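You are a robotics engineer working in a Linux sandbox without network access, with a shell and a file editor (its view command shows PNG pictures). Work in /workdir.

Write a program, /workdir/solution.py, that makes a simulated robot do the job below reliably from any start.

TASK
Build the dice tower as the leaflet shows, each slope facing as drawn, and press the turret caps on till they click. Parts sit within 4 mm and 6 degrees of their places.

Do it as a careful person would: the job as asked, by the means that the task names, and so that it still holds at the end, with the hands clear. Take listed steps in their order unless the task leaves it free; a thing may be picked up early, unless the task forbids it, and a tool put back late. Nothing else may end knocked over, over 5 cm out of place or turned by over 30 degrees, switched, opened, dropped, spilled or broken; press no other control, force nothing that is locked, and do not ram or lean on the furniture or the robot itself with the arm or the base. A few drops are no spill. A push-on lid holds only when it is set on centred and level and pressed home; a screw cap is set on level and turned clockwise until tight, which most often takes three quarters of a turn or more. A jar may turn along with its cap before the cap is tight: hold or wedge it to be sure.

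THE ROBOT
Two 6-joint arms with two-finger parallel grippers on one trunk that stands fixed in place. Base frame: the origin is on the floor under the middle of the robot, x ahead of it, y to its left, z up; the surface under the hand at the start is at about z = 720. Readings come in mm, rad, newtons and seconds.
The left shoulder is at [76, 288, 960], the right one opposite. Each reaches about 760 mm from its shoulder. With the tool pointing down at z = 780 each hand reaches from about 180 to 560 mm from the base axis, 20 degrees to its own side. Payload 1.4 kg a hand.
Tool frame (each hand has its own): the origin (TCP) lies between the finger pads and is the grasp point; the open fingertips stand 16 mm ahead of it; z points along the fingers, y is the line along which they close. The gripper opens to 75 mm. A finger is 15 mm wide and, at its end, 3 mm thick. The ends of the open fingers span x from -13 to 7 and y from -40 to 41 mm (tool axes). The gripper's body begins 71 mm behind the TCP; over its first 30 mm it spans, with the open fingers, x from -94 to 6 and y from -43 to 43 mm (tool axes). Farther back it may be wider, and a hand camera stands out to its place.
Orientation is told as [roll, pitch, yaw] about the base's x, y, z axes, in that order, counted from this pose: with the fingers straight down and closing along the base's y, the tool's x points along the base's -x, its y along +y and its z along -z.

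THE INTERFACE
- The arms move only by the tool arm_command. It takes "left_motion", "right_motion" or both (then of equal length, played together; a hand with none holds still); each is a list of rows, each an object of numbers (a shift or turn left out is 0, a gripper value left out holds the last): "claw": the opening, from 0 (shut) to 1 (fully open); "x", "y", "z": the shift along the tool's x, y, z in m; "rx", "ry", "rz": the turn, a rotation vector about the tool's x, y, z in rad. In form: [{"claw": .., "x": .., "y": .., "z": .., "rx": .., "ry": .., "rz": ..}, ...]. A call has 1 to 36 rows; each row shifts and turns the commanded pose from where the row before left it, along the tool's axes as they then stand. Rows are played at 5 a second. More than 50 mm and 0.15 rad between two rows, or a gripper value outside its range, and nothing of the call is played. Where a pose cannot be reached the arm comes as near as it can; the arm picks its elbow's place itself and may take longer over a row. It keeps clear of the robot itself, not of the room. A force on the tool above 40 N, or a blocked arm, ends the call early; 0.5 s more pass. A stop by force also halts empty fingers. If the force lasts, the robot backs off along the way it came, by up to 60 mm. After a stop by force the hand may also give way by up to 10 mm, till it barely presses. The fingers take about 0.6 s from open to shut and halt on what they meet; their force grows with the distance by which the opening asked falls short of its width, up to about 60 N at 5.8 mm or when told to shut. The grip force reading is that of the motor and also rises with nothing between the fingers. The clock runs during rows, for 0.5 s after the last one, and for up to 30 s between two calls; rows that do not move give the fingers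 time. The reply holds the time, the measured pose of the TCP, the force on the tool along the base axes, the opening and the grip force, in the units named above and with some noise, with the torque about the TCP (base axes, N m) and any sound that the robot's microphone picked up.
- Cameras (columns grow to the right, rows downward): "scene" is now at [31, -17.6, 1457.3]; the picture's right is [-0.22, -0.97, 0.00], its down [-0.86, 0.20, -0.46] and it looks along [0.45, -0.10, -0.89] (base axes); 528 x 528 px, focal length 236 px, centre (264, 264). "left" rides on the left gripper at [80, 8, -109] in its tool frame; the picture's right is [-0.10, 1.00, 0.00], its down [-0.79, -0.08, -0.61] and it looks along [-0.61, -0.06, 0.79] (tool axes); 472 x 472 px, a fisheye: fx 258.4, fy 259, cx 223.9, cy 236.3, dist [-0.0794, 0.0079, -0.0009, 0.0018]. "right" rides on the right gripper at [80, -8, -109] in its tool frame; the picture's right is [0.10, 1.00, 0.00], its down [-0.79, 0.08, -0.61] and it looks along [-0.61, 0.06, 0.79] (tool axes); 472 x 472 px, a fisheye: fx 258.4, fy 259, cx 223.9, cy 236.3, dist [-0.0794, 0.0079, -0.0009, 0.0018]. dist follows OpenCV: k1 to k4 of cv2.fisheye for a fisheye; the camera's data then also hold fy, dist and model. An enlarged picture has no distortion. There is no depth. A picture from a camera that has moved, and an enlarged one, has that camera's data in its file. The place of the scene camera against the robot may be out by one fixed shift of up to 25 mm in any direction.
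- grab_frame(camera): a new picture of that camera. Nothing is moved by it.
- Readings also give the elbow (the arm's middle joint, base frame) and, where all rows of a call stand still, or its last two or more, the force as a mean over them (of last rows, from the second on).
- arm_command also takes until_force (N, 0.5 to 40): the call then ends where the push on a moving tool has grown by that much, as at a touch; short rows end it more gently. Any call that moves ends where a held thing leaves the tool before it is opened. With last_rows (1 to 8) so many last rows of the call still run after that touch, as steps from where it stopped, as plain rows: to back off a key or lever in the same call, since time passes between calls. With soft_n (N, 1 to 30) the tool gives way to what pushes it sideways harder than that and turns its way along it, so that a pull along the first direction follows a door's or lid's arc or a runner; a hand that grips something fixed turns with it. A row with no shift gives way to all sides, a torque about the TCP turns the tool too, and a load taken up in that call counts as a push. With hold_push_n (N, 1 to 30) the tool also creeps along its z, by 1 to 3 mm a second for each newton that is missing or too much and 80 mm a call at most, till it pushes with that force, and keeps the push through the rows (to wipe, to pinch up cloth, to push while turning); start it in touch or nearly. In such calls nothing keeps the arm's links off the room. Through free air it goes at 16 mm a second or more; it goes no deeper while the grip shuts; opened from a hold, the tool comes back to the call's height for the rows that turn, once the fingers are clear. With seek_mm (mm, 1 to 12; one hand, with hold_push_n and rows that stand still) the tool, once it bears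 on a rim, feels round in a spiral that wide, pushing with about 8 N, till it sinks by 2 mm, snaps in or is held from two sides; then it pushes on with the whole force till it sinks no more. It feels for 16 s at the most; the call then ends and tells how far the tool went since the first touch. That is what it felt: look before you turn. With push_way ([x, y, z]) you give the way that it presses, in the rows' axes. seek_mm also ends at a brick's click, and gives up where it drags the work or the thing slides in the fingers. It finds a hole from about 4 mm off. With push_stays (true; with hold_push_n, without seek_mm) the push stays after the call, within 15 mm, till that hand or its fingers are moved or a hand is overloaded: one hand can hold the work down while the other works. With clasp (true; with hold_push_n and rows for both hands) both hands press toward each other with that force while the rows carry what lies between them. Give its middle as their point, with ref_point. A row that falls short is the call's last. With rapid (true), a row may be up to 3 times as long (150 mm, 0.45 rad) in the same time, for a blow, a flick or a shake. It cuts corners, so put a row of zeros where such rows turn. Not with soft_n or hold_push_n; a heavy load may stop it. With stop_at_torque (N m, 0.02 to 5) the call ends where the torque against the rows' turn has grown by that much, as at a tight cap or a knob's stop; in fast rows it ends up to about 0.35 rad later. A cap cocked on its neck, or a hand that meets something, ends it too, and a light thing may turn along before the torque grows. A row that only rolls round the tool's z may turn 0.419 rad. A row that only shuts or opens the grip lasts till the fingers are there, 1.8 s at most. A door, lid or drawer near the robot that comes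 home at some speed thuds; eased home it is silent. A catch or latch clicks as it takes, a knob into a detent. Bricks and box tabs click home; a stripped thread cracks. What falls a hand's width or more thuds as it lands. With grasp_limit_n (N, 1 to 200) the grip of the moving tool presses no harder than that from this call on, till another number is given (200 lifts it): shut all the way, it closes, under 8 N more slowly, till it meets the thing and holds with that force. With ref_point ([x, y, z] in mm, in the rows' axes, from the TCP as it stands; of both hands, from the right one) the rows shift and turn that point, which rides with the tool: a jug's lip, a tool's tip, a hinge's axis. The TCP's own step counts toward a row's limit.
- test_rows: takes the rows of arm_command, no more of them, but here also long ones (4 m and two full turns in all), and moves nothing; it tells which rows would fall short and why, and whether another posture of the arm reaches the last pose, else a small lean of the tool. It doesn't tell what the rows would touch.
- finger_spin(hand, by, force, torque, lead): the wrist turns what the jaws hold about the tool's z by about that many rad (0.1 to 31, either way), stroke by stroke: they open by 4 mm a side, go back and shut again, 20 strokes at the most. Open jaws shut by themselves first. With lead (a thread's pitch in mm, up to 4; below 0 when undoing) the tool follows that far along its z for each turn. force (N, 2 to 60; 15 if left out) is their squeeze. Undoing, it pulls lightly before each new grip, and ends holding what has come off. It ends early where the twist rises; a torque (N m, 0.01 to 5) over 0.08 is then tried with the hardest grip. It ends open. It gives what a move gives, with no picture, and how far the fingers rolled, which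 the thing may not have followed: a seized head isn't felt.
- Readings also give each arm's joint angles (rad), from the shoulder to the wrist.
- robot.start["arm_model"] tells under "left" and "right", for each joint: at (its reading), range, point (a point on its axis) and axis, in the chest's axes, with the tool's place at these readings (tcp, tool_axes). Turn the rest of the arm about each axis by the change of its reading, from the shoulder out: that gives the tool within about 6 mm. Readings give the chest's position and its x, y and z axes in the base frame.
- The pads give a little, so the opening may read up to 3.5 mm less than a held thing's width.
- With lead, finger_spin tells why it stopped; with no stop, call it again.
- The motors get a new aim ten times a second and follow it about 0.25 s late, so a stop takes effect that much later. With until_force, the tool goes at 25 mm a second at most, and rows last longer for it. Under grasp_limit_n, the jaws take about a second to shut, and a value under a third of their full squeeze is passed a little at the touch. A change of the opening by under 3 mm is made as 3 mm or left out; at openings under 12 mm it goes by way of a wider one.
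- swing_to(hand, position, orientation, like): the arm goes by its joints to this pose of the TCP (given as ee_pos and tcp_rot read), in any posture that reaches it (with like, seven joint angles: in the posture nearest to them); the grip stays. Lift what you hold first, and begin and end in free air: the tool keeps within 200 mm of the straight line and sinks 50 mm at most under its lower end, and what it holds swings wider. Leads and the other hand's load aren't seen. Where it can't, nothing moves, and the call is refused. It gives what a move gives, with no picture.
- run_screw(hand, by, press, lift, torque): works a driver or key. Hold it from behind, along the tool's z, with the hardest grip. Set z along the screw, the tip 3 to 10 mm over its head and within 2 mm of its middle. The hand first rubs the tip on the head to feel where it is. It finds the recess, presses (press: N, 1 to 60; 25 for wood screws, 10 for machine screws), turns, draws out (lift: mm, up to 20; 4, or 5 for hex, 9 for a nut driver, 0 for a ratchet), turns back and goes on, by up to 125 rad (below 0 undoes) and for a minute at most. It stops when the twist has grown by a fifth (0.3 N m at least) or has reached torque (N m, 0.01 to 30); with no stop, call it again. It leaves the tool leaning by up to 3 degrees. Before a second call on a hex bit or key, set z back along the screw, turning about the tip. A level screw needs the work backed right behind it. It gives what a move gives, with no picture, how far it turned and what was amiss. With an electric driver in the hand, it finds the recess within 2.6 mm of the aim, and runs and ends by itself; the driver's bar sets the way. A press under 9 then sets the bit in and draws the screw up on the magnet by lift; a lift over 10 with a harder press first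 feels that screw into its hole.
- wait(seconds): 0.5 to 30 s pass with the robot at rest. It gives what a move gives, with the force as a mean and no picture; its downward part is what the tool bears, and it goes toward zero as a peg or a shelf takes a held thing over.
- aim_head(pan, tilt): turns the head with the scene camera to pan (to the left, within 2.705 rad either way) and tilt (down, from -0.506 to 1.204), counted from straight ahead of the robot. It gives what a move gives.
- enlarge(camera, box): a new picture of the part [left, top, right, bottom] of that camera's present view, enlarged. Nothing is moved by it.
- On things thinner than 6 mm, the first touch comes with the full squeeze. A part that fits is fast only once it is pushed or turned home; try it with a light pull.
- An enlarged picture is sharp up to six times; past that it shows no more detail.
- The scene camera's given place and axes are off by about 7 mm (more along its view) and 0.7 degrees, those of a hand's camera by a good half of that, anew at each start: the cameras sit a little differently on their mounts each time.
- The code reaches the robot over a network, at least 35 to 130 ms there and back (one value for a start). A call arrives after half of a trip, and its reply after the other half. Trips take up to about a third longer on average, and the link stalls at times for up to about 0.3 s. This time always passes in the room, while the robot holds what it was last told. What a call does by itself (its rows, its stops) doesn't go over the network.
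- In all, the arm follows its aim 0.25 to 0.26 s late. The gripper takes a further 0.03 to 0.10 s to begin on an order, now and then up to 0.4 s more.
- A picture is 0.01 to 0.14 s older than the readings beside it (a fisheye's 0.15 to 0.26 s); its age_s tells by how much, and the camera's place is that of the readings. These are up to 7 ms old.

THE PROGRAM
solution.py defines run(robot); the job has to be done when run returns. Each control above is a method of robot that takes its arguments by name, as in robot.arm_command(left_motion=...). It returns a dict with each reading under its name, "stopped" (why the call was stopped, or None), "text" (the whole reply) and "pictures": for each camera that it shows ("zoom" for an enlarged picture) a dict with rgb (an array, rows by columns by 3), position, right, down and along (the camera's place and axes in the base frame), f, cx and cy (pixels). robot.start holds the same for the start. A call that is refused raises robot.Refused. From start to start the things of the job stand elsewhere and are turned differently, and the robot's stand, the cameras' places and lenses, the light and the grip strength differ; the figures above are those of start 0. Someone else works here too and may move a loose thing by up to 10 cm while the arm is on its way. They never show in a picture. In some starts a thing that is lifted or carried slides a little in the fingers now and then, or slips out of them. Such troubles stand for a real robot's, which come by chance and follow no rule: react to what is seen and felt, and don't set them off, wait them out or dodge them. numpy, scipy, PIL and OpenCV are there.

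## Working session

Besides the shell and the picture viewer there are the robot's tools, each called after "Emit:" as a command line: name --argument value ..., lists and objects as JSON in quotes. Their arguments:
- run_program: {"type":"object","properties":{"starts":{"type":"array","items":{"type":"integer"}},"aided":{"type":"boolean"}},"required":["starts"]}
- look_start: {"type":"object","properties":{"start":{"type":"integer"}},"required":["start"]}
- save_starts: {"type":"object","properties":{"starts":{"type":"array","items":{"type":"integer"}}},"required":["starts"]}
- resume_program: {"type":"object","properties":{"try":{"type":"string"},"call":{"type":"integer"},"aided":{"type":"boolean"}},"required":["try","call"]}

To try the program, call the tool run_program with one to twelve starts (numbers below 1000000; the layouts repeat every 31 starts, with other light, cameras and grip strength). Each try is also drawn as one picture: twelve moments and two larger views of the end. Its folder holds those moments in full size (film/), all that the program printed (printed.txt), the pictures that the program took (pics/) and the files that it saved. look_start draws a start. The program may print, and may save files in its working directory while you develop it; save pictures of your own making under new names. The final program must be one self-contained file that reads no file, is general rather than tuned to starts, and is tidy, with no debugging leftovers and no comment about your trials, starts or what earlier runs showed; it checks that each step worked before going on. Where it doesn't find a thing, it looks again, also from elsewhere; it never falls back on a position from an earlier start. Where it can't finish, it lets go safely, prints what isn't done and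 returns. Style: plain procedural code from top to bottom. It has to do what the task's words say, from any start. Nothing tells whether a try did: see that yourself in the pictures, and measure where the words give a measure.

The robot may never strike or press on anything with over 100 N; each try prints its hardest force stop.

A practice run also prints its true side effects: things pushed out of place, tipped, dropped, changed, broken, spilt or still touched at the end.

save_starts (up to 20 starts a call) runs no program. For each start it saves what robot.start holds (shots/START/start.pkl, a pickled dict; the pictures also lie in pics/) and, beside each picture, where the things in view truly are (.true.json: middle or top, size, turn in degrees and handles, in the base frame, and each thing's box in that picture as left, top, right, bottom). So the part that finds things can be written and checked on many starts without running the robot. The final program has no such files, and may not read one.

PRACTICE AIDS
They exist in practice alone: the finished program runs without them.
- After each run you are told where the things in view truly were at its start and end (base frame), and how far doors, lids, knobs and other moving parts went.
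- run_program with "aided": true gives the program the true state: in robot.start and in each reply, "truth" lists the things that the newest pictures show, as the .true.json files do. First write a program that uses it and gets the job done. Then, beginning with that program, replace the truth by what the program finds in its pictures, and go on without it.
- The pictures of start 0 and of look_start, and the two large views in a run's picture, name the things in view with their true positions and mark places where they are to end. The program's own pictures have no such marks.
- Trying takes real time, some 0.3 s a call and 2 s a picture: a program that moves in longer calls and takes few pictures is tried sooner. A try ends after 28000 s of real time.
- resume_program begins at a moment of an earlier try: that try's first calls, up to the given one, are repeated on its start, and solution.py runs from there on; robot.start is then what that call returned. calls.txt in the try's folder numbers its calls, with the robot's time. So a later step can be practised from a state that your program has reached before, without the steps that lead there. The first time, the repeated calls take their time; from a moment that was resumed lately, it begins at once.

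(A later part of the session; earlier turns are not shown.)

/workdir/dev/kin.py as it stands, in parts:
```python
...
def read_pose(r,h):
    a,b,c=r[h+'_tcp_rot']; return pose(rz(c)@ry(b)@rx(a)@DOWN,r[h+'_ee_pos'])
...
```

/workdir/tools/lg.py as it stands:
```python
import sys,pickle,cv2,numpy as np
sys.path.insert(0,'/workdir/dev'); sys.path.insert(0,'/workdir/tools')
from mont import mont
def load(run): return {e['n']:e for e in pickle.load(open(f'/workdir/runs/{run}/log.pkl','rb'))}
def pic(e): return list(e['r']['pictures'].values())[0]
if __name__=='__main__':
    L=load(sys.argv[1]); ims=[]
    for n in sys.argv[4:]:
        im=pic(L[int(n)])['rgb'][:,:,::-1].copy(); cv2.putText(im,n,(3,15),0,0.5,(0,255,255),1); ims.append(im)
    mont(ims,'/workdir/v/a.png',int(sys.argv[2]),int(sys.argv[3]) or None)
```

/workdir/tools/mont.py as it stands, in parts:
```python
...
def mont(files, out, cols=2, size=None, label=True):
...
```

Emit:
run_program --starts '[0,1,2,3,4,5,6,7,8,9]' --aided true

```text
start 0: the program ran to its end; ended at 113 s after 46 calls; force stops 0; side effects: none; picture: runs/012_start0/film.png
truly, at the start (base frame, mm): dice tower base middle [489.0, -139.0, 792.0], turned -96.0 degrees; dice ramp middle [275.0, 116.0, 750.0], turned -111.0 degrees; dice chute middle [539.0, 379.0, 742.0], turned 117.0 degrees; dice chute middle [289.0, -110.0, 742.0], turned 1.0 degrees; corner post middle [296.0, -352.0, 813.0], turned -85.0 degrees; corner post middle [300.0, -407.0, 813.0], turned -85.0 degrees; corner post middle [304.0, -462.0, 813.0], turned -85.0 degrees; corner post middle [309.0, -517.0, 813.0], turned -85.0 degrees; wall panel middle [475.0, -338.0, 794.0], turned 5.0 degrees; wall panel middle [484.0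, -448.0, 794.0], turned 5.0 degrees; gate panel middle [488.0, -502.0, 794.0], turned 5.0 degrees; window panel middle [479.0, -393.0, 794.0], turned 5.0 degrees; tower crown middle [561.0, 169.0, 739.0], turned 80.0 degrees; end fence middle [364.0, -387.0, 745.0], turned -85.0 degrees; turret cap middle [375.0, -83.0, 731.0], turned 178.0 degrees; turret cap middle [426.0, 151.0, 739.0], turned 17.0 degrees
truly, at the end (base frame, mm): dice tower base middle [489.0, -139.0, 792.0], turned -96.0 degrees; dice ramp middle [275.0, 116.0, 750.0], turned -111.0 degrees; dice chute middle [539.0, 379.0, 742.0], turned 117.0 degrees; dice chute middle [289.0, -110.0, 742.0], turned 1.0 degrees; corner post middle [296.0, -352.0, 813.0], turned -85.0 degrees; corner post middle [300.0, -407.0, 813.0], turned -85.0 degrees; corner post middle [304.0, -462.0, 813.0], turned -85.0 degrees; corner post middle [309.0, -517.0, 813.0], turned -85.0 degrees; wall panel middle [475.0, -338.0, 794.0], turned 5.0 degrees; wall panel middle [484.0, -448.0, 794.0], turned 5.0 degrees; gate panel middle [488.0, -502.0, 794.0], turned 5.0 degrees; window panel middle [479.0, -393.0, 794.0], turned 5.0 degrees; tower crown middle [561.0, 169.0, 739.0], turned 80.0 degrees; end fence middle [364.0, -387.0, 745.0], turned -85.0 degrees; turret cap middle [375.0, -83.0, 731.0], turned 178.0 degrees; turret cap middle [426.0, 151.0, 739.0], turned 17.0 degrees

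start 1: the program ran to its end; ended at 103 s after 45 calls; force stops 0; side effects: none; picture: runs/012_start1/film.png
truly, at the start (base frame, mm): dice tower base middle [590.0, -96.0, 792.0], turned -87.0 degrees; dice ramp middle [419.0, -78.0, 742.0], turned 4.0 degrees; dice chute middle [575.0, 413.0, 742.0], turned 43.0 degrees; dice chute middle [344.0, -202.0, 742.0], turned 55.0 degrees; corner post middle [366.0, -332.0, 813.0], turned -100.0 degrees; corner post middle [356.0, -386.0, 813.0], turned -100.0 degrees; corner post middle [346.0, -440.0, 813.0], turned -100.0 degrees; corner post middle [337.0, -495.0, 813.0], turned -100.0 degrees; wall panel middle [543.0, -364.0, 794.0], turned -10.0 degrees; wall panel middle [524.0, -472.0, 794.0], turned -10.0 degrees; gate panel middle [514.0, -526.0, 794.0], turned -10.0 degrees; window panel middle [533.0, -418.0, 794.0], turned -10.0 degrees; tower crown middle [585.0, 124.0, 741.0], turned -104.0 degrees; end fence middle [423.0, -383.0, 745.0], turned -100.0 degrees; turret cap middle [313.0, 14.0, 731.0], turned -174.0 degrees; turret cap middle [420.0, 189.0, 739.0], turned 144.0 degrees
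truly, at the end (base frame, mm): dice tower base middle [590.0, -96.0, 792.0], turned -87.0 degrees; dice ramp middle [419.0, -78.0, 742.0], turned 4.0 degrees; dice chute middle [575.0, 413.0, 742.0], turned 43.0 degrees; dice chute middle [344.0, -202.0, 742.0], turned 55.0 degrees; corner post middle [366.0, -332.0, 813.0], turned -100.0 degrees; corner post middle [356.0, -386.0, 813.0], turned -100.0 degrees; corner post middle [346.0, -440.0, 813.0], turned -100.0 degrees; corner post middle [337.0, -495.0, 813.0], turned -100.0 degrees; wall panel middle [543.0, -364.0, 794.0], turned -10.0 degrees; wall panel middle [524.0, -472.0, 794.0], turned -10.0 degrees; gate panel middle [514.0, -526.0, 794.0], turned -10.0 degrees; window panel middle [533.0, -418.0, 794.0], turned -10.0 degrees; tower crown middle [585.0, 124.0, 741.0], turned -104.0 degrees; end fence middle [423.0, -383.0, 745.0], turned -100.0 degrees; turret cap middle [313.0, 14.0, 731.0], turned -174.0 degrees; turret cap middle [420.0, 189.0, 739.0], turned 144.0 degrees

start 2: the program ran to its end; ended at 110 s after 48 calls; force stops 0; side effects: none; picture: runs/012_start2/film.png
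truly, at the start (base frame, mm): dice tower base middle [570.0, -188.0, 792.0], turned -91.0 degrees; dice ramp middle [373.0, -188.0, 742.0], turned -155.0 degrees; dice chute middle [710.0, 233.0, 742.0], turned -23.0 degrees; dice chute middle [351.0, 109.0, 750.0], turned -91.0 degrees; corner post middle [347.0, -408.0, 813.0], turned -87.0 degrees; corner post middle [350.0, -463.0, 813.0], turned -87.0 degrees; corner post middle [352.0, -518.0, 813.0], turned -87.0 degrees; corner post middle [355.0, -573.0, 813.0], turned -87.0 degrees; wall panel middle [527.0, -400.0, 794.0], turned 3.0 degrees; wall panel middle [532.0, -509.0, 794.0], turned 3.0 degrees; gate panel middle [535.0, -564.0, 794.0], turned 3.0 degrees; window panel middle [530.0, -455.0, 794.0], turned 3.0 degrees; tower crown middle [489.0, 51.0, 741.0], turned -91.0 degrees; end fence middle [414.0, -445.0, 745.0], turned -87.0 degrees; turret cap middle [275.0, 36.0, 735.0], turned -168.0 degrees; turret cap middle [457.0, 149.0, 743.0], turned -91.0 degrees
truly, at the end (base frame, mm): dice tower base middle [570.0, -188.0, 792.0], turned -91.0 degrees; dice ramp middle [373.0, -188.0, 742.0], turned -155.0 degrees; dice chute middle [710.0, 233.0, 742.0], turned -23.0 degrees; dice chute middle [351.0, 109.0, 750.0], turned -91.0 degrees; corner post middle [347.0, -408.0, 813.0], turned -87.0 degrees; corner post middle [350.0, -463.0, 813.0], turned -87.0 degrees; corner post middle [352.0, -518.0, 813.0], turned -87.0 degrees; corner post middle [355.0, -573.0, 813.0], turned -87.0 degrees; wall panel middle [527.0, -400.0, 794.0], turned 3.0 degrees; wall panel middle [532.0, -509.0, 794.0], turned 3.0 degrees; gate panel middle [535.0, -564.0, 794.0], turned 3.0 degrees; window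 panel middle [530.0, -455.0, 794.0], turned 3.0 degrees; tower crown middle [489.0, 51.0, 741.0], turned -91.0 degrees; end fence middle [414.0, -445.0, 745.0], turned -87.0 degrees; turret cap middle [275.0, 36.0, 735.0], turned -168.0 degrees; turret cap middle [457.0, 149.0, 743.0], turned -91.0 degrees

start 3: the program ran to its end; ended at 181 s after 82 calls; force stops 0; side effects: none; picture: runs/012_start3/film.png
truly, at the start (base frame, mm): dice tower base middle [431.0, -51.0, 792.0], turned 171.0 degrees; dice ramp middle [489.0, 98.0, 742.0], turned 140.0 degrees; dice chute middle [418.0, 221.0, 750.0], turned 60.0 degrees; dice chute middle [250.0, 351.0, 750.0], turned -113.0 degrees; corner post middle [250.0, -245.0, 814.0], turned -96.0 degrees; corner post middle [243.0, -310.0, 813.0], turned -96.0 degrees; corner post middle [238.0, -364.0, 813.0], turned -96.0 degrees; corner post middle [233.0, -419.0, 813.0], turned -96.0 degrees; wall panel middle [428.0, -272.0, 794.0], turned -6.0 degrees; wall panel middle [417.0, -382.0, 794.0], turned -6.0 degrees; gate panel middle [412.0, -437.0, 794.0], turned -6.0 degrees; window panel middle [423.0, -327.0, 794.0], turned -6.0 degrees; tower crown middle [511.0, 455.0, 738.0], turned 30.0 degrees; end fence middle [310.0, -301.0, 745.0], turned -96.0 degrees; turret cap middle [360.0, 73.0, 731.0], turned 127.0 degrees; turret cap middle [375.0, 337.0, 743.0], turned -90.0 degrees
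truly, at the end (base frame, mm): dice tower base middle [431.0, -51.0, 792.0], turned 171.0 degrees; dice ramp middle [489.0, 98.0, 742.0], turned 140.0 degrees; dice chute middle [418.0, 221.0, 750.0], turned 60.0 degrees; dice chute middle [250.0, 351.0, 750.0], turned -113.0 degrees; corner post middle [250.0, -245.0, 814.0], turned -96.0 degrees; corner post middle [243.0, -310.0, 813.0], turned -96.0 degrees; corner post middle [238.0, -364.0, 813.0], turned -96.0 degrees; corner post middle [233.0, -419.0, 813.0], turned -96.0 degrees; wall panel middle [428.0, -272.0, 794.0], turned -6.0 degrees; wall panel middle [417.0, -382.0, 794.0], turned -6.0 degrees; gate panel middle [412.0, -437.0, 794.0], turned -6.0 degrees; window panel middle [423.0, -327.0, 794.0], turned -6.0 degrees; tower crown middle [511.0, 455.0, 738.0], turned 30.0 degrees; end fence middle [310.0, -301.0, 745.0], turned -96.0 degrees; turret cap middle [360.0, 73.0, 731.0], turned 127.0 degrees; turret cap middle [375.0, 337.0, 743.0], turned -90.0 degrees

start 4: the program ran to its end; ended at 175 s after 82 calls; force stops 0; side effects: none; picture: runs/012_start4/film.png
truly, at the start (base frame, mm): dice tower base middle [434.0, -51.0, 792.0], turned -158.0 degrees; dice ramp middle [248.0, 14.0, 742.0], turned 90.0 degrees; dice chute middle [236.0, 390.0, 750.0], turned 147.0 degrees; dice chute middle [536.0, 117.0, 742.0], turned -56.0 degrees; corner post middle [254.0, -259.0, 813.0], turned -93.0 degrees; corner post middle [251.0, -314.0, 813.0], turned -93.0 degrees; corner post middle [248.0, -369.0, 813.0], turned -93.0 degrees; corner post middle [245.0, -424.0, 813.0], turned -93.0 degrees; wall panel middle [434.0, -270.0, 794.0], turned -3.0 degrees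; wall panel middle [427.0, -379.0, 794.0], turned -3.0 degrees; gate panel middle [424.0, -434.0, 794.0], turned -3.0 degrees; window panel middle [431.0, -325.0, 794.0], turned -3.0 degrees; tower crown middle [288.0, 184.0, 741.0], turned -83.0 degrees; end fence middle [317.0, -303.0, 745.0], turned -93.0 degrees; turret cap middle [434.0, 109.0, 731.0], turned 99.0 degrees; turret cap middle [364.0, 324.0, 743.0], turned -93.0 degrees
truly, at the end (base frame, mm): dice tower base middle [434.0, -51.0, 792.0], turned -158.0 degrees; dice ramp middle [248.0, 14.0, 742.0], turned 90.0 degrees; dice chute middle [236.0, 390.0, 750.0], turned 147.0 degrees; dice chute middle [536.0, 117.0, 742.0], turned -56.0 degrees; corner post middle [254.0, -259.0, 813.0], turned -93.0 degrees; corner post middle [251.0, -314.0, 813.0], turned -93.0 degrees; corner post middle [248.0, -369.0, 813.0], turned -93.0 degrees; corner post middle [245.0, -424.0, 813.0], turned -93.0 degrees; wall panel middle [434.0, -270.0, 794.0], turned -3.0 degrees; wall panel middle [427.0, -379.0, 794.0], turned -3.0 degrees; gate panel middle [424.0, -434.0, 794.0], turned -3.0 degrees; window panel middle [431.0, -325.0, 794.0], turned -3.0 degrees; tower crown middle [288.0, 184.0, 741.0], turned -83.0 degrees; end fence middle [317.0, -303.0, 745.0], turned -93.0 degrees; turret cap middle [434.0, 109.0, 731.0], turned 99.0 degrees; turret cap middle [364.0, 324.0, 743.0], turned -93.0 degrees

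start 5: the program ran to its end; ended at 115 s after 46 calls; force stops 0; side effects: none; picture: runs/012_start5/film.png
truly, at the start (base frame, mm): dice tower base middle [589.0, -4.0, 792.0], turned 72.0 degrees; dice ramp middle [362.0, 478.0, 742.0], turned -176.0 degrees; dice chute middle [360.0, 305.0, 750.0], turned 169.0 degrees; dice chute middle [392.0, 69.0, 742.0], turned -22.0 degrees; corner post middle [343.0, -240.0, 813.0], turned -91.0 degrees; corner post middle [342.0, -295.0, 813.0], turned -91.0 degrees; corner post middle [341.0, -350.0, 813.0], turned -91.0 degrees; corner post middle [339.0, -405.0, 813.0], turned -91.0 degrees; wall panel middle [523.0, -244.0, 794.0], turned -1.0 degrees; wall panel middle [521.0, -354.0, 794.0], turned -1.0 degrees; gate panel middle [519.0, -409.0, 794.0], turned -1.0 degrees; window panel middle [522.0, -299.0, 794.0], turned -1.0 degrees; tower crown middle [553.0, 291.0, 741.0], turned 82.0 degrees; end fence middle [407.0, -281.0, 745.0], turned -91.0 degrees; turret cap middle [742.0, 326.0, 731.0], turned 0.0 degrees; turret cap middle [430.0, 350.0, 739.0], turned -30.0 degrees
truly, at the end (base frame, mm): dice tower base middle [589.0, -4.0, 792.0], turned 72.0 degrees; dice ramp middle [362.0, 478.0, 742.0], turned -176.0 degrees; dice chute middle [360.0, 305.0, 750.0], turned 169.0 degrees; dice chute middle [392.0, 69.0, 742.0], turned -22.0 degrees; corner post middle [343.0, -240.0, 813.0], turned -91.0 degrees; corner post middle [342.0, -295.0, 813.0], turned -91.0 degrees; corner post middle [341.0, -350.0, 813.0], turned -91.0 degrees; corner post middle [339.0, -405.0, 813.0], turned -91.0 degrees; wall panel middle [523.0, -244.0, 794.0], turned -1.0 degrees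; wall panel middle [521.0, -354.0, 794.0], turned -1.0 degrees; gate panel middle [519.0, -409.0, 794.0], turned -1.0 degrees; window panel middle [522.0, -299.0, 794.0], turned -1.0 degrees; tower crown middle [553.0, 291.0, 741.0], turned 82.0 degrees; end fence middle [407.0, -281.0, 745.0], turned -91.0 degrees; turret cap middle [742.0, 326.0, 731.0], turned 0.0 degrees; turret cap middle [430.0, 350.0, 739.0], turned -30.0 degrees

start 6: the program ran to its end; ended at 107 s after 46 calls; force stops 0; side effects: none; picture: runs/012_start6/film.png
truly, at the start (base frame, mm): dice tower base middle [492.0, -99.0, 792.0], turned -91.0 degrees; dice ramp middle [436.0, 371.0, 750.0], turned 132.0 degrees; dice chute middle [435.0, 173.0, 750.0], turned 96.0 degrees; dice chute middle [354.0, -160.0, 742.0], turned 0.0 degrees; corner post middle [312.0, -303.0, 813.0], turned -93.0 degrees; corner post middle [309.0, -357.0, 813.0], turned -93.0 degrees; corner post middle [307.0, -412.0, 813.0], turned -93.0 degrees; corner post middle [304.0, -467.0, 813.0], turned -93.0 degrees; wall panel middle [492.0, -312.0, 794.0], turned -3.0 degrees; wall panel middle [486.0, -422.0, 794.0], turned -3.0 degrees; gate panel middle [484.0, -477.0, 794.0], turned -3.0 degrees; window panel middle [489.0, -367.0, 794.0], turned -3.0 degrees; tower crown middle [562.0, 186.0, 741.0], turned -159.0 degrees; end fence middle [375.0, -346.0, 745.0], turned -93.0 degrees; turret cap middle [341.0, 407.0, 731.0], turned 101.0 degrees; turret cap middle [411.0, 245.0, 739.0], turned 79.0 degrees
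truly, at the end (base frame, mm): dice tower base middle [492.0, -99.0, 792.0], turned -91.0 degrees; dice ramp middle [436.0, 371.0, 750.0], turned 132.0 degrees; dice chute middle [435.0, 173.0, 750.0], turned 96.0 degrees; dice chute middle [354.0, -160.0, 742.0], turned 0.0 degrees; corner post middle [312.0, -303.0, 813.0], turned -93.0 degrees; corner post middle [309.0, -357.0, 813.0], turned -93.0 degrees; corner post middle [307.0, -412.0, 813.0], turned -93.0 degrees; corner post middle [304.0, -467.0, 813.0], turned -93.0 degrees; wall panel middle [492.0, -312.0, 794.0], turned -3.0 degrees; wall panel middle [486.0, -422.0, 794.0], turned -3.0 degrees; gate panel middle [484.0, -477.0, 794.0], turned -3.0 degrees; window panel middle [489.0, -367.0, 794.0], turned -3.0 degrees; tower crown middle [562.0, 186.0, 741.0], turned -159.0 degrees; end fence middle [375.0, -346.0, 745.0], turned -93.0 degrees; turret cap middle [341.0, 407.0, 731.0], turned 101.0 degrees; turret cap middle [411.0, 245.0, 739.0], turned 79.0 degrees

start 7: the program ran to its end; ended at 108 s after 46 calls; force stops 0; side effects: none; picture: runs/012_start7/film.png
truly, at the start (base frame, mm): dice tower base middle [492.0, -100.0, 792.0], turned -102.0 degrees; dice ramp middle [656.0, 363.0, 742.0], turned -65.0 degrees; dice chute middle [304.0, -37.0, 742.0], turned -129.0 degrees; dice chute middle [282.0, 100.0, 750.0], turned -115.0 degrees; corner post middle [307.0, -339.0, 813.0], turned -94.0 degrees; corner post middle [303.0, -394.0, 813.0], turned -94.0 degrees; corner post middle [300.0, -449.0, 813.0], turned -94.0 degrees; corner post middle [296.0, -503.0, 813.0], turned -94.0 degrees; wall panel middle [486.0, -350.0, 794.0], turned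 -4.0 degrees; wall panel middle [479.0, -460.0, 794.0], turned -4.0 degrees; gate panel middle [476.0, -515.0, 794.0], turned -4.0 degrees; window panel middle [483.0, -405.0, 794.0], turned -4.0 degrees; tower crown middle [547.0, 133.0, 741.0], turned 105.0 degrees; end fence middle [369.0, -383.0, 745.0], turned -94.0 degrees; turret cap middle [369.0, 335.0, 732.0], turned 13.0 degrees; turret cap middle [425.0, 237.0, 743.0], turned -90.0 degrees
truly, at the end (base frame, mm): dice tower base middle [492.0, -100.0, 792.0], turned -102.0 degrees; dice ramp middle [656.0, 363.0, 742.0], turned -65.0 degrees; dice chute middle [304.0, -37.0, 742.0], turned -129.0 degrees; dice chute middle [282.0, 100.0, 750.0], turned -115.0 degrees; corner post middle [307.0, -339.0, 813.0], turned -94.0 degrees; corner post middle [303.0, -394.0, 813.0], turned -94.0 degrees; corner post middle [300.0, -449.0, 813.0], turned -94.0 degrees; corner post middle [296.0, -503.0, 813.0], turned -94.0 degrees; wall panel middle [486.0, -350.0, 794.0], turned -4.0 degrees; wall panel middle [479.0, -460.0, 794.0], turned -4.0 degrees; gate panel middle [476.0, -515.0, 794.0], turned -4.0 degrees; window panel middle [483.0, -405.0, 794.0], turned -4.0 degrees; tower crown middle [547.0, 133.0, 741.0], turned 105.0 degrees; end fence middle [369.0, -383.0, 745.0], turned -94.0 degrees; turret cap middle [369.0, 335.0, 732.0], turned 13.0 degrees; turret cap middle [425.0, 237.0, 743.0], turned -90.0 degrees

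start 8: the program ran to its end; ended at 106 s after 47 calls; force stops 0; side effects: none; picture: runs/012_start8/film.png
truly, at the start (base frame, mm): dice tower base middle [566.0, -147.0, 792.0], turned -89.0 degrees; dice ramp middle [375.0, -163.0, 742.0], turned -20.0 degrees; dice chute middle [444.0, 433.0, 742.0], turned -159.0 degrees; dice chute middle [349.0, 145.0, 750.0], turned -75.0 degrees; corner post middle [351.0, -342.0, 813.0], turned -91.0 degrees; corner post middle [351.0, -397.0, 813.0], turned -91.0 degrees; corner post middle [350.0, -452.0, 813.0], turned -91.0 degrees; corner post middle [349.0, -507.0, 813.0], turned -91.0 degrees; wall panel middle [531.0, -345.0, 794.0], turned -1.0 degrees; wall panel middle [530.0, -454.0, 794.0], turned -1.0 degrees; gate panel middle [529.0, -509.0, 794.0], turned -1.0 degrees; window panel middle [531.0, -400.0, 794.0], turned -1.0 degrees; tower crown middle [636.0, 64.0, 738.0], turned -179.0 degrees; end fence middle [416.0, -383.0, 745.0], turned -91.0 degrees; turret cap middle [337.0, -7.0, 731.0], turned -164.0 degrees; turret cap middle [505.0, 188.0, 739.0], turned 13.0 degrees
truly, at the end (base frame, mm): dice tower base middle [566.0, -147.0, 792.0], turned -89.0 degrees; dice ramp middle [375.0, -163.0, 742.0], turned -20.0 degrees; dice chute middle [444.0, 433.0, 742.0], turned -159.0 degrees; dice chute middle [349.0, 145.0, 750.0], turned -75.0 degrees; corner post middle [351.0, -342.0, 813.0], turned -91.0 degrees; corner post middle [351.0, -397.0, 813.0], turned -91.0 degrees; corner post middle [350.0, -452.0, 813.0], turned -91.0 degrees; corner post middle [349.0, -507.0, 813.0], turned -91.0 degrees; wall panel middle [531.0, -345.0, 794.0], turned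 -1.0 degrees; wall panel middle [530.0, -454.0, 794.0], turned -1.0 degrees; gate panel middle [529.0, -509.0, 794.0], turned -1.0 degrees; window panel middle [531.0, -400.0, 794.0], turned -1.0 degrees; tower crown middle [636.0, 64.0, 738.0], turned -179.0 degrees; end fence middle [416.0, -383.0, 745.0], turned -91.0 degrees; turret cap middle [337.0, -7.0, 731.0], turned -164.0 degrees; turret cap middle [505.0, 188.0, 739.0], turned 13.0 degrees

start 9: the program ran to its end; ended at 114 s after 47 calls; force stops 0; side effects: none; picture: runs/012_start9/film.png
truly, at the start (base frame, mm): dice tower base middle [539.0, 28.0, 792.0], turned 168.0 degrees; dice ramp middle [580.0, 504.0, 742.0], turned -74.0 degrees; dice chute middle [336.0, 35.0, 742.0], turned 39.0 degrees; dice chute middle [315.0, 375.0, 750.0], turned -140.0 degrees; corner post middle [337.0, -236.0, 813.0], turned -85.0 degrees; corner post middle [342.0, -290.0, 813.0], turned -85.0 degrees; corner post middle [347.0, -345.0, 813.0], turned -85.0 degrees; corner post middle [352.0, -400.0, 813.0], turned -85.0 degrees; wall panel middle [516.0, -219.0, 794.0], turned 5.0 degrees; wall panel middle [526.0, -329.0, 794.0], turned 5.0 degrees; gate panel middle [531.0, -384.0, 794.0], turned 5.0 degrees; window panel middle [521.0, -274.0, 794.0], turned 5.0 degrees; tower crown middle [510.0, 240.0, 741.0], turned -90.0 degrees; end fence middle [405.0, -270.0, 745.0], turned -85.0 degrees; turret cap middle [386.0, 187.0, 739.0], turned 87.0 degrees; turret cap middle [427.0, 343.0, 739.0], turned 97.0 degrees
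truly, at the end (base frame, mm): dice tower base middle [539.0, 28.0, 792.0], turned 168.0 degrees; dice ramp middle [580.0, 504.0, 742.0], turned -74.0 degrees; dice chute middle [336.0, 35.0, 742.0], turned 39.0 degrees; dice chute middle [315.0, 375.0, 750.0], turned -140.0 degrees; corner post middle [337.0, -236.0, 813.0], turned -85.0 degrees; corner post middle [342.0, -290.0, 813.0], turned -85.0 degrees; corner post middle [347.0, -345.0, 813.0], turned -85.0 degrees; corner post middle [352.0, -400.0, 813.0], turned -85.0 degrees; wall panel middle [516.0, -219.0, 794.0], turned 5.0 degrees; wall panel middle [526.0, -329.0, 794.0], turned 5.0 degrees; gate panel middle [531.0, -384.0, 794.0], turned 5.0 degrees; window panel middle [521.0, -274.0, 794.0], turned 5.0 degrees; tower crown middle [510.0, 240.0, 741.0], turned -90.0 degrees; end fence middle [405.0, -270.0, 745.0], turned -85.0 degrees; turret cap middle [386.0, 187.0, 739.0], turned 87.0 degrees; turret cap middle [427.0, 343.0, 739.0], turned 97.0 degrees
```

```bash
cd /workdir
cat > /tmp/a3.py <<'E'
import sys; sys.path.insert(0,'/workdir/tools')
from meas import *
ims=[]
for st in range(10):
    L=load(f'012_start{st}'); im=[pic(e)['rgb'][:,:,::-1] for e in L.values() if e['tag']=='leaflet'][0]; ims.append(im[:400,50:])
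mont(ims,'v/a.png',4,400)
L=load('012_start5'); T=[pic(e)['rgb'][:,:,::-1] for e in L.values() if e['tag']=='tile']; mont(T[3:]+T[:3],'v/b.png',3,500)
rows=[];tau=[]
for run in ('012_start3','012_start4'):
  for e in load(run).values():
    if e['tag']=='push':
            h='right'; r=e['r']; q=ik(h,read_pose(r,h)); c=ik(h,e['cmd'][h])
            J=jac(h,q); rows.append(q-c); tau.append(J.T@np.r_[np.array(r[h+'_contact_force'])/1000,r[h+'_wrist_torque']])
rows,tau=np.array(rows),np.array(tau); print(np.c_[rows*1e3,tau][:8].round(2))
for j in range(6): A=np.c_[rows[:,j],np.ones(len(rows))]; x=np.linalg.lstsq(A,tau[:,j],rcond=None)[0]; print(j,x,np.std(tau[:,j]-A@x),np.std(tau[:,j]))
E
python3 /tmp/a3.py
```

```text
[[  7.02 -35.22 -20.27 -29.81 -26.9    5.39   0.25  -1.72  -0.65  -0.08  -0.2    0.05]
 [  5.95 -50.45 -34.51 -62.33 -26.56   4.26   0.44  -3.61  -2.26  -0.73  -0.31   0.04]
 [  5.15 -45.35 -31.61 -56.04 -15.11   2.62  -0.09  -2.98  -1.84  -0.59  -0.08  -0.02]
 [  0.94 -51.28 -31.58 -50.05  -4.62  -0.23  -0.32  -3.9   -2.6   -0.93  -0.03  -0.08]
 [ -3.65 -63.56 -39.81 -73.5   10.32  -6.71  -0.97  -5.52  -3.05  -0.87   0.16  -0.11]
 [  9.25 -43.05 -24.56 -38.64 -32.89   7.78   0.73  -4.51  -2.11  -0.44  -0.47   0.1 ]
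 [  8.21 -32.49 -13.66 -20.2  -26.8    7.28   0.36  -3.58  -1.25  -0.09  -0.32   0.09]
 [  6.75 -28.55 -14.18 -22.91 -21.46   5.77   0.23  -3.69  -1.41  -0.13  -0.24   0.05]]
0 [116.112  -0.306] 0.26066746243008637 0.5689493441369705
1 [57.088 -1.384] 0.6395556014621505 1.0686764953054884
2 [56.926 -0.583] 0.4556220857264099 0.744742607642507
3 [11.555  0.196] 0.16626138687734857 0.3187700313356381
4 [11.677  0.042] 0.09533975470785305 0.22360722759926513
5 [11.724 -0.012] 0.03971933747298782 0.06642218776203117
```

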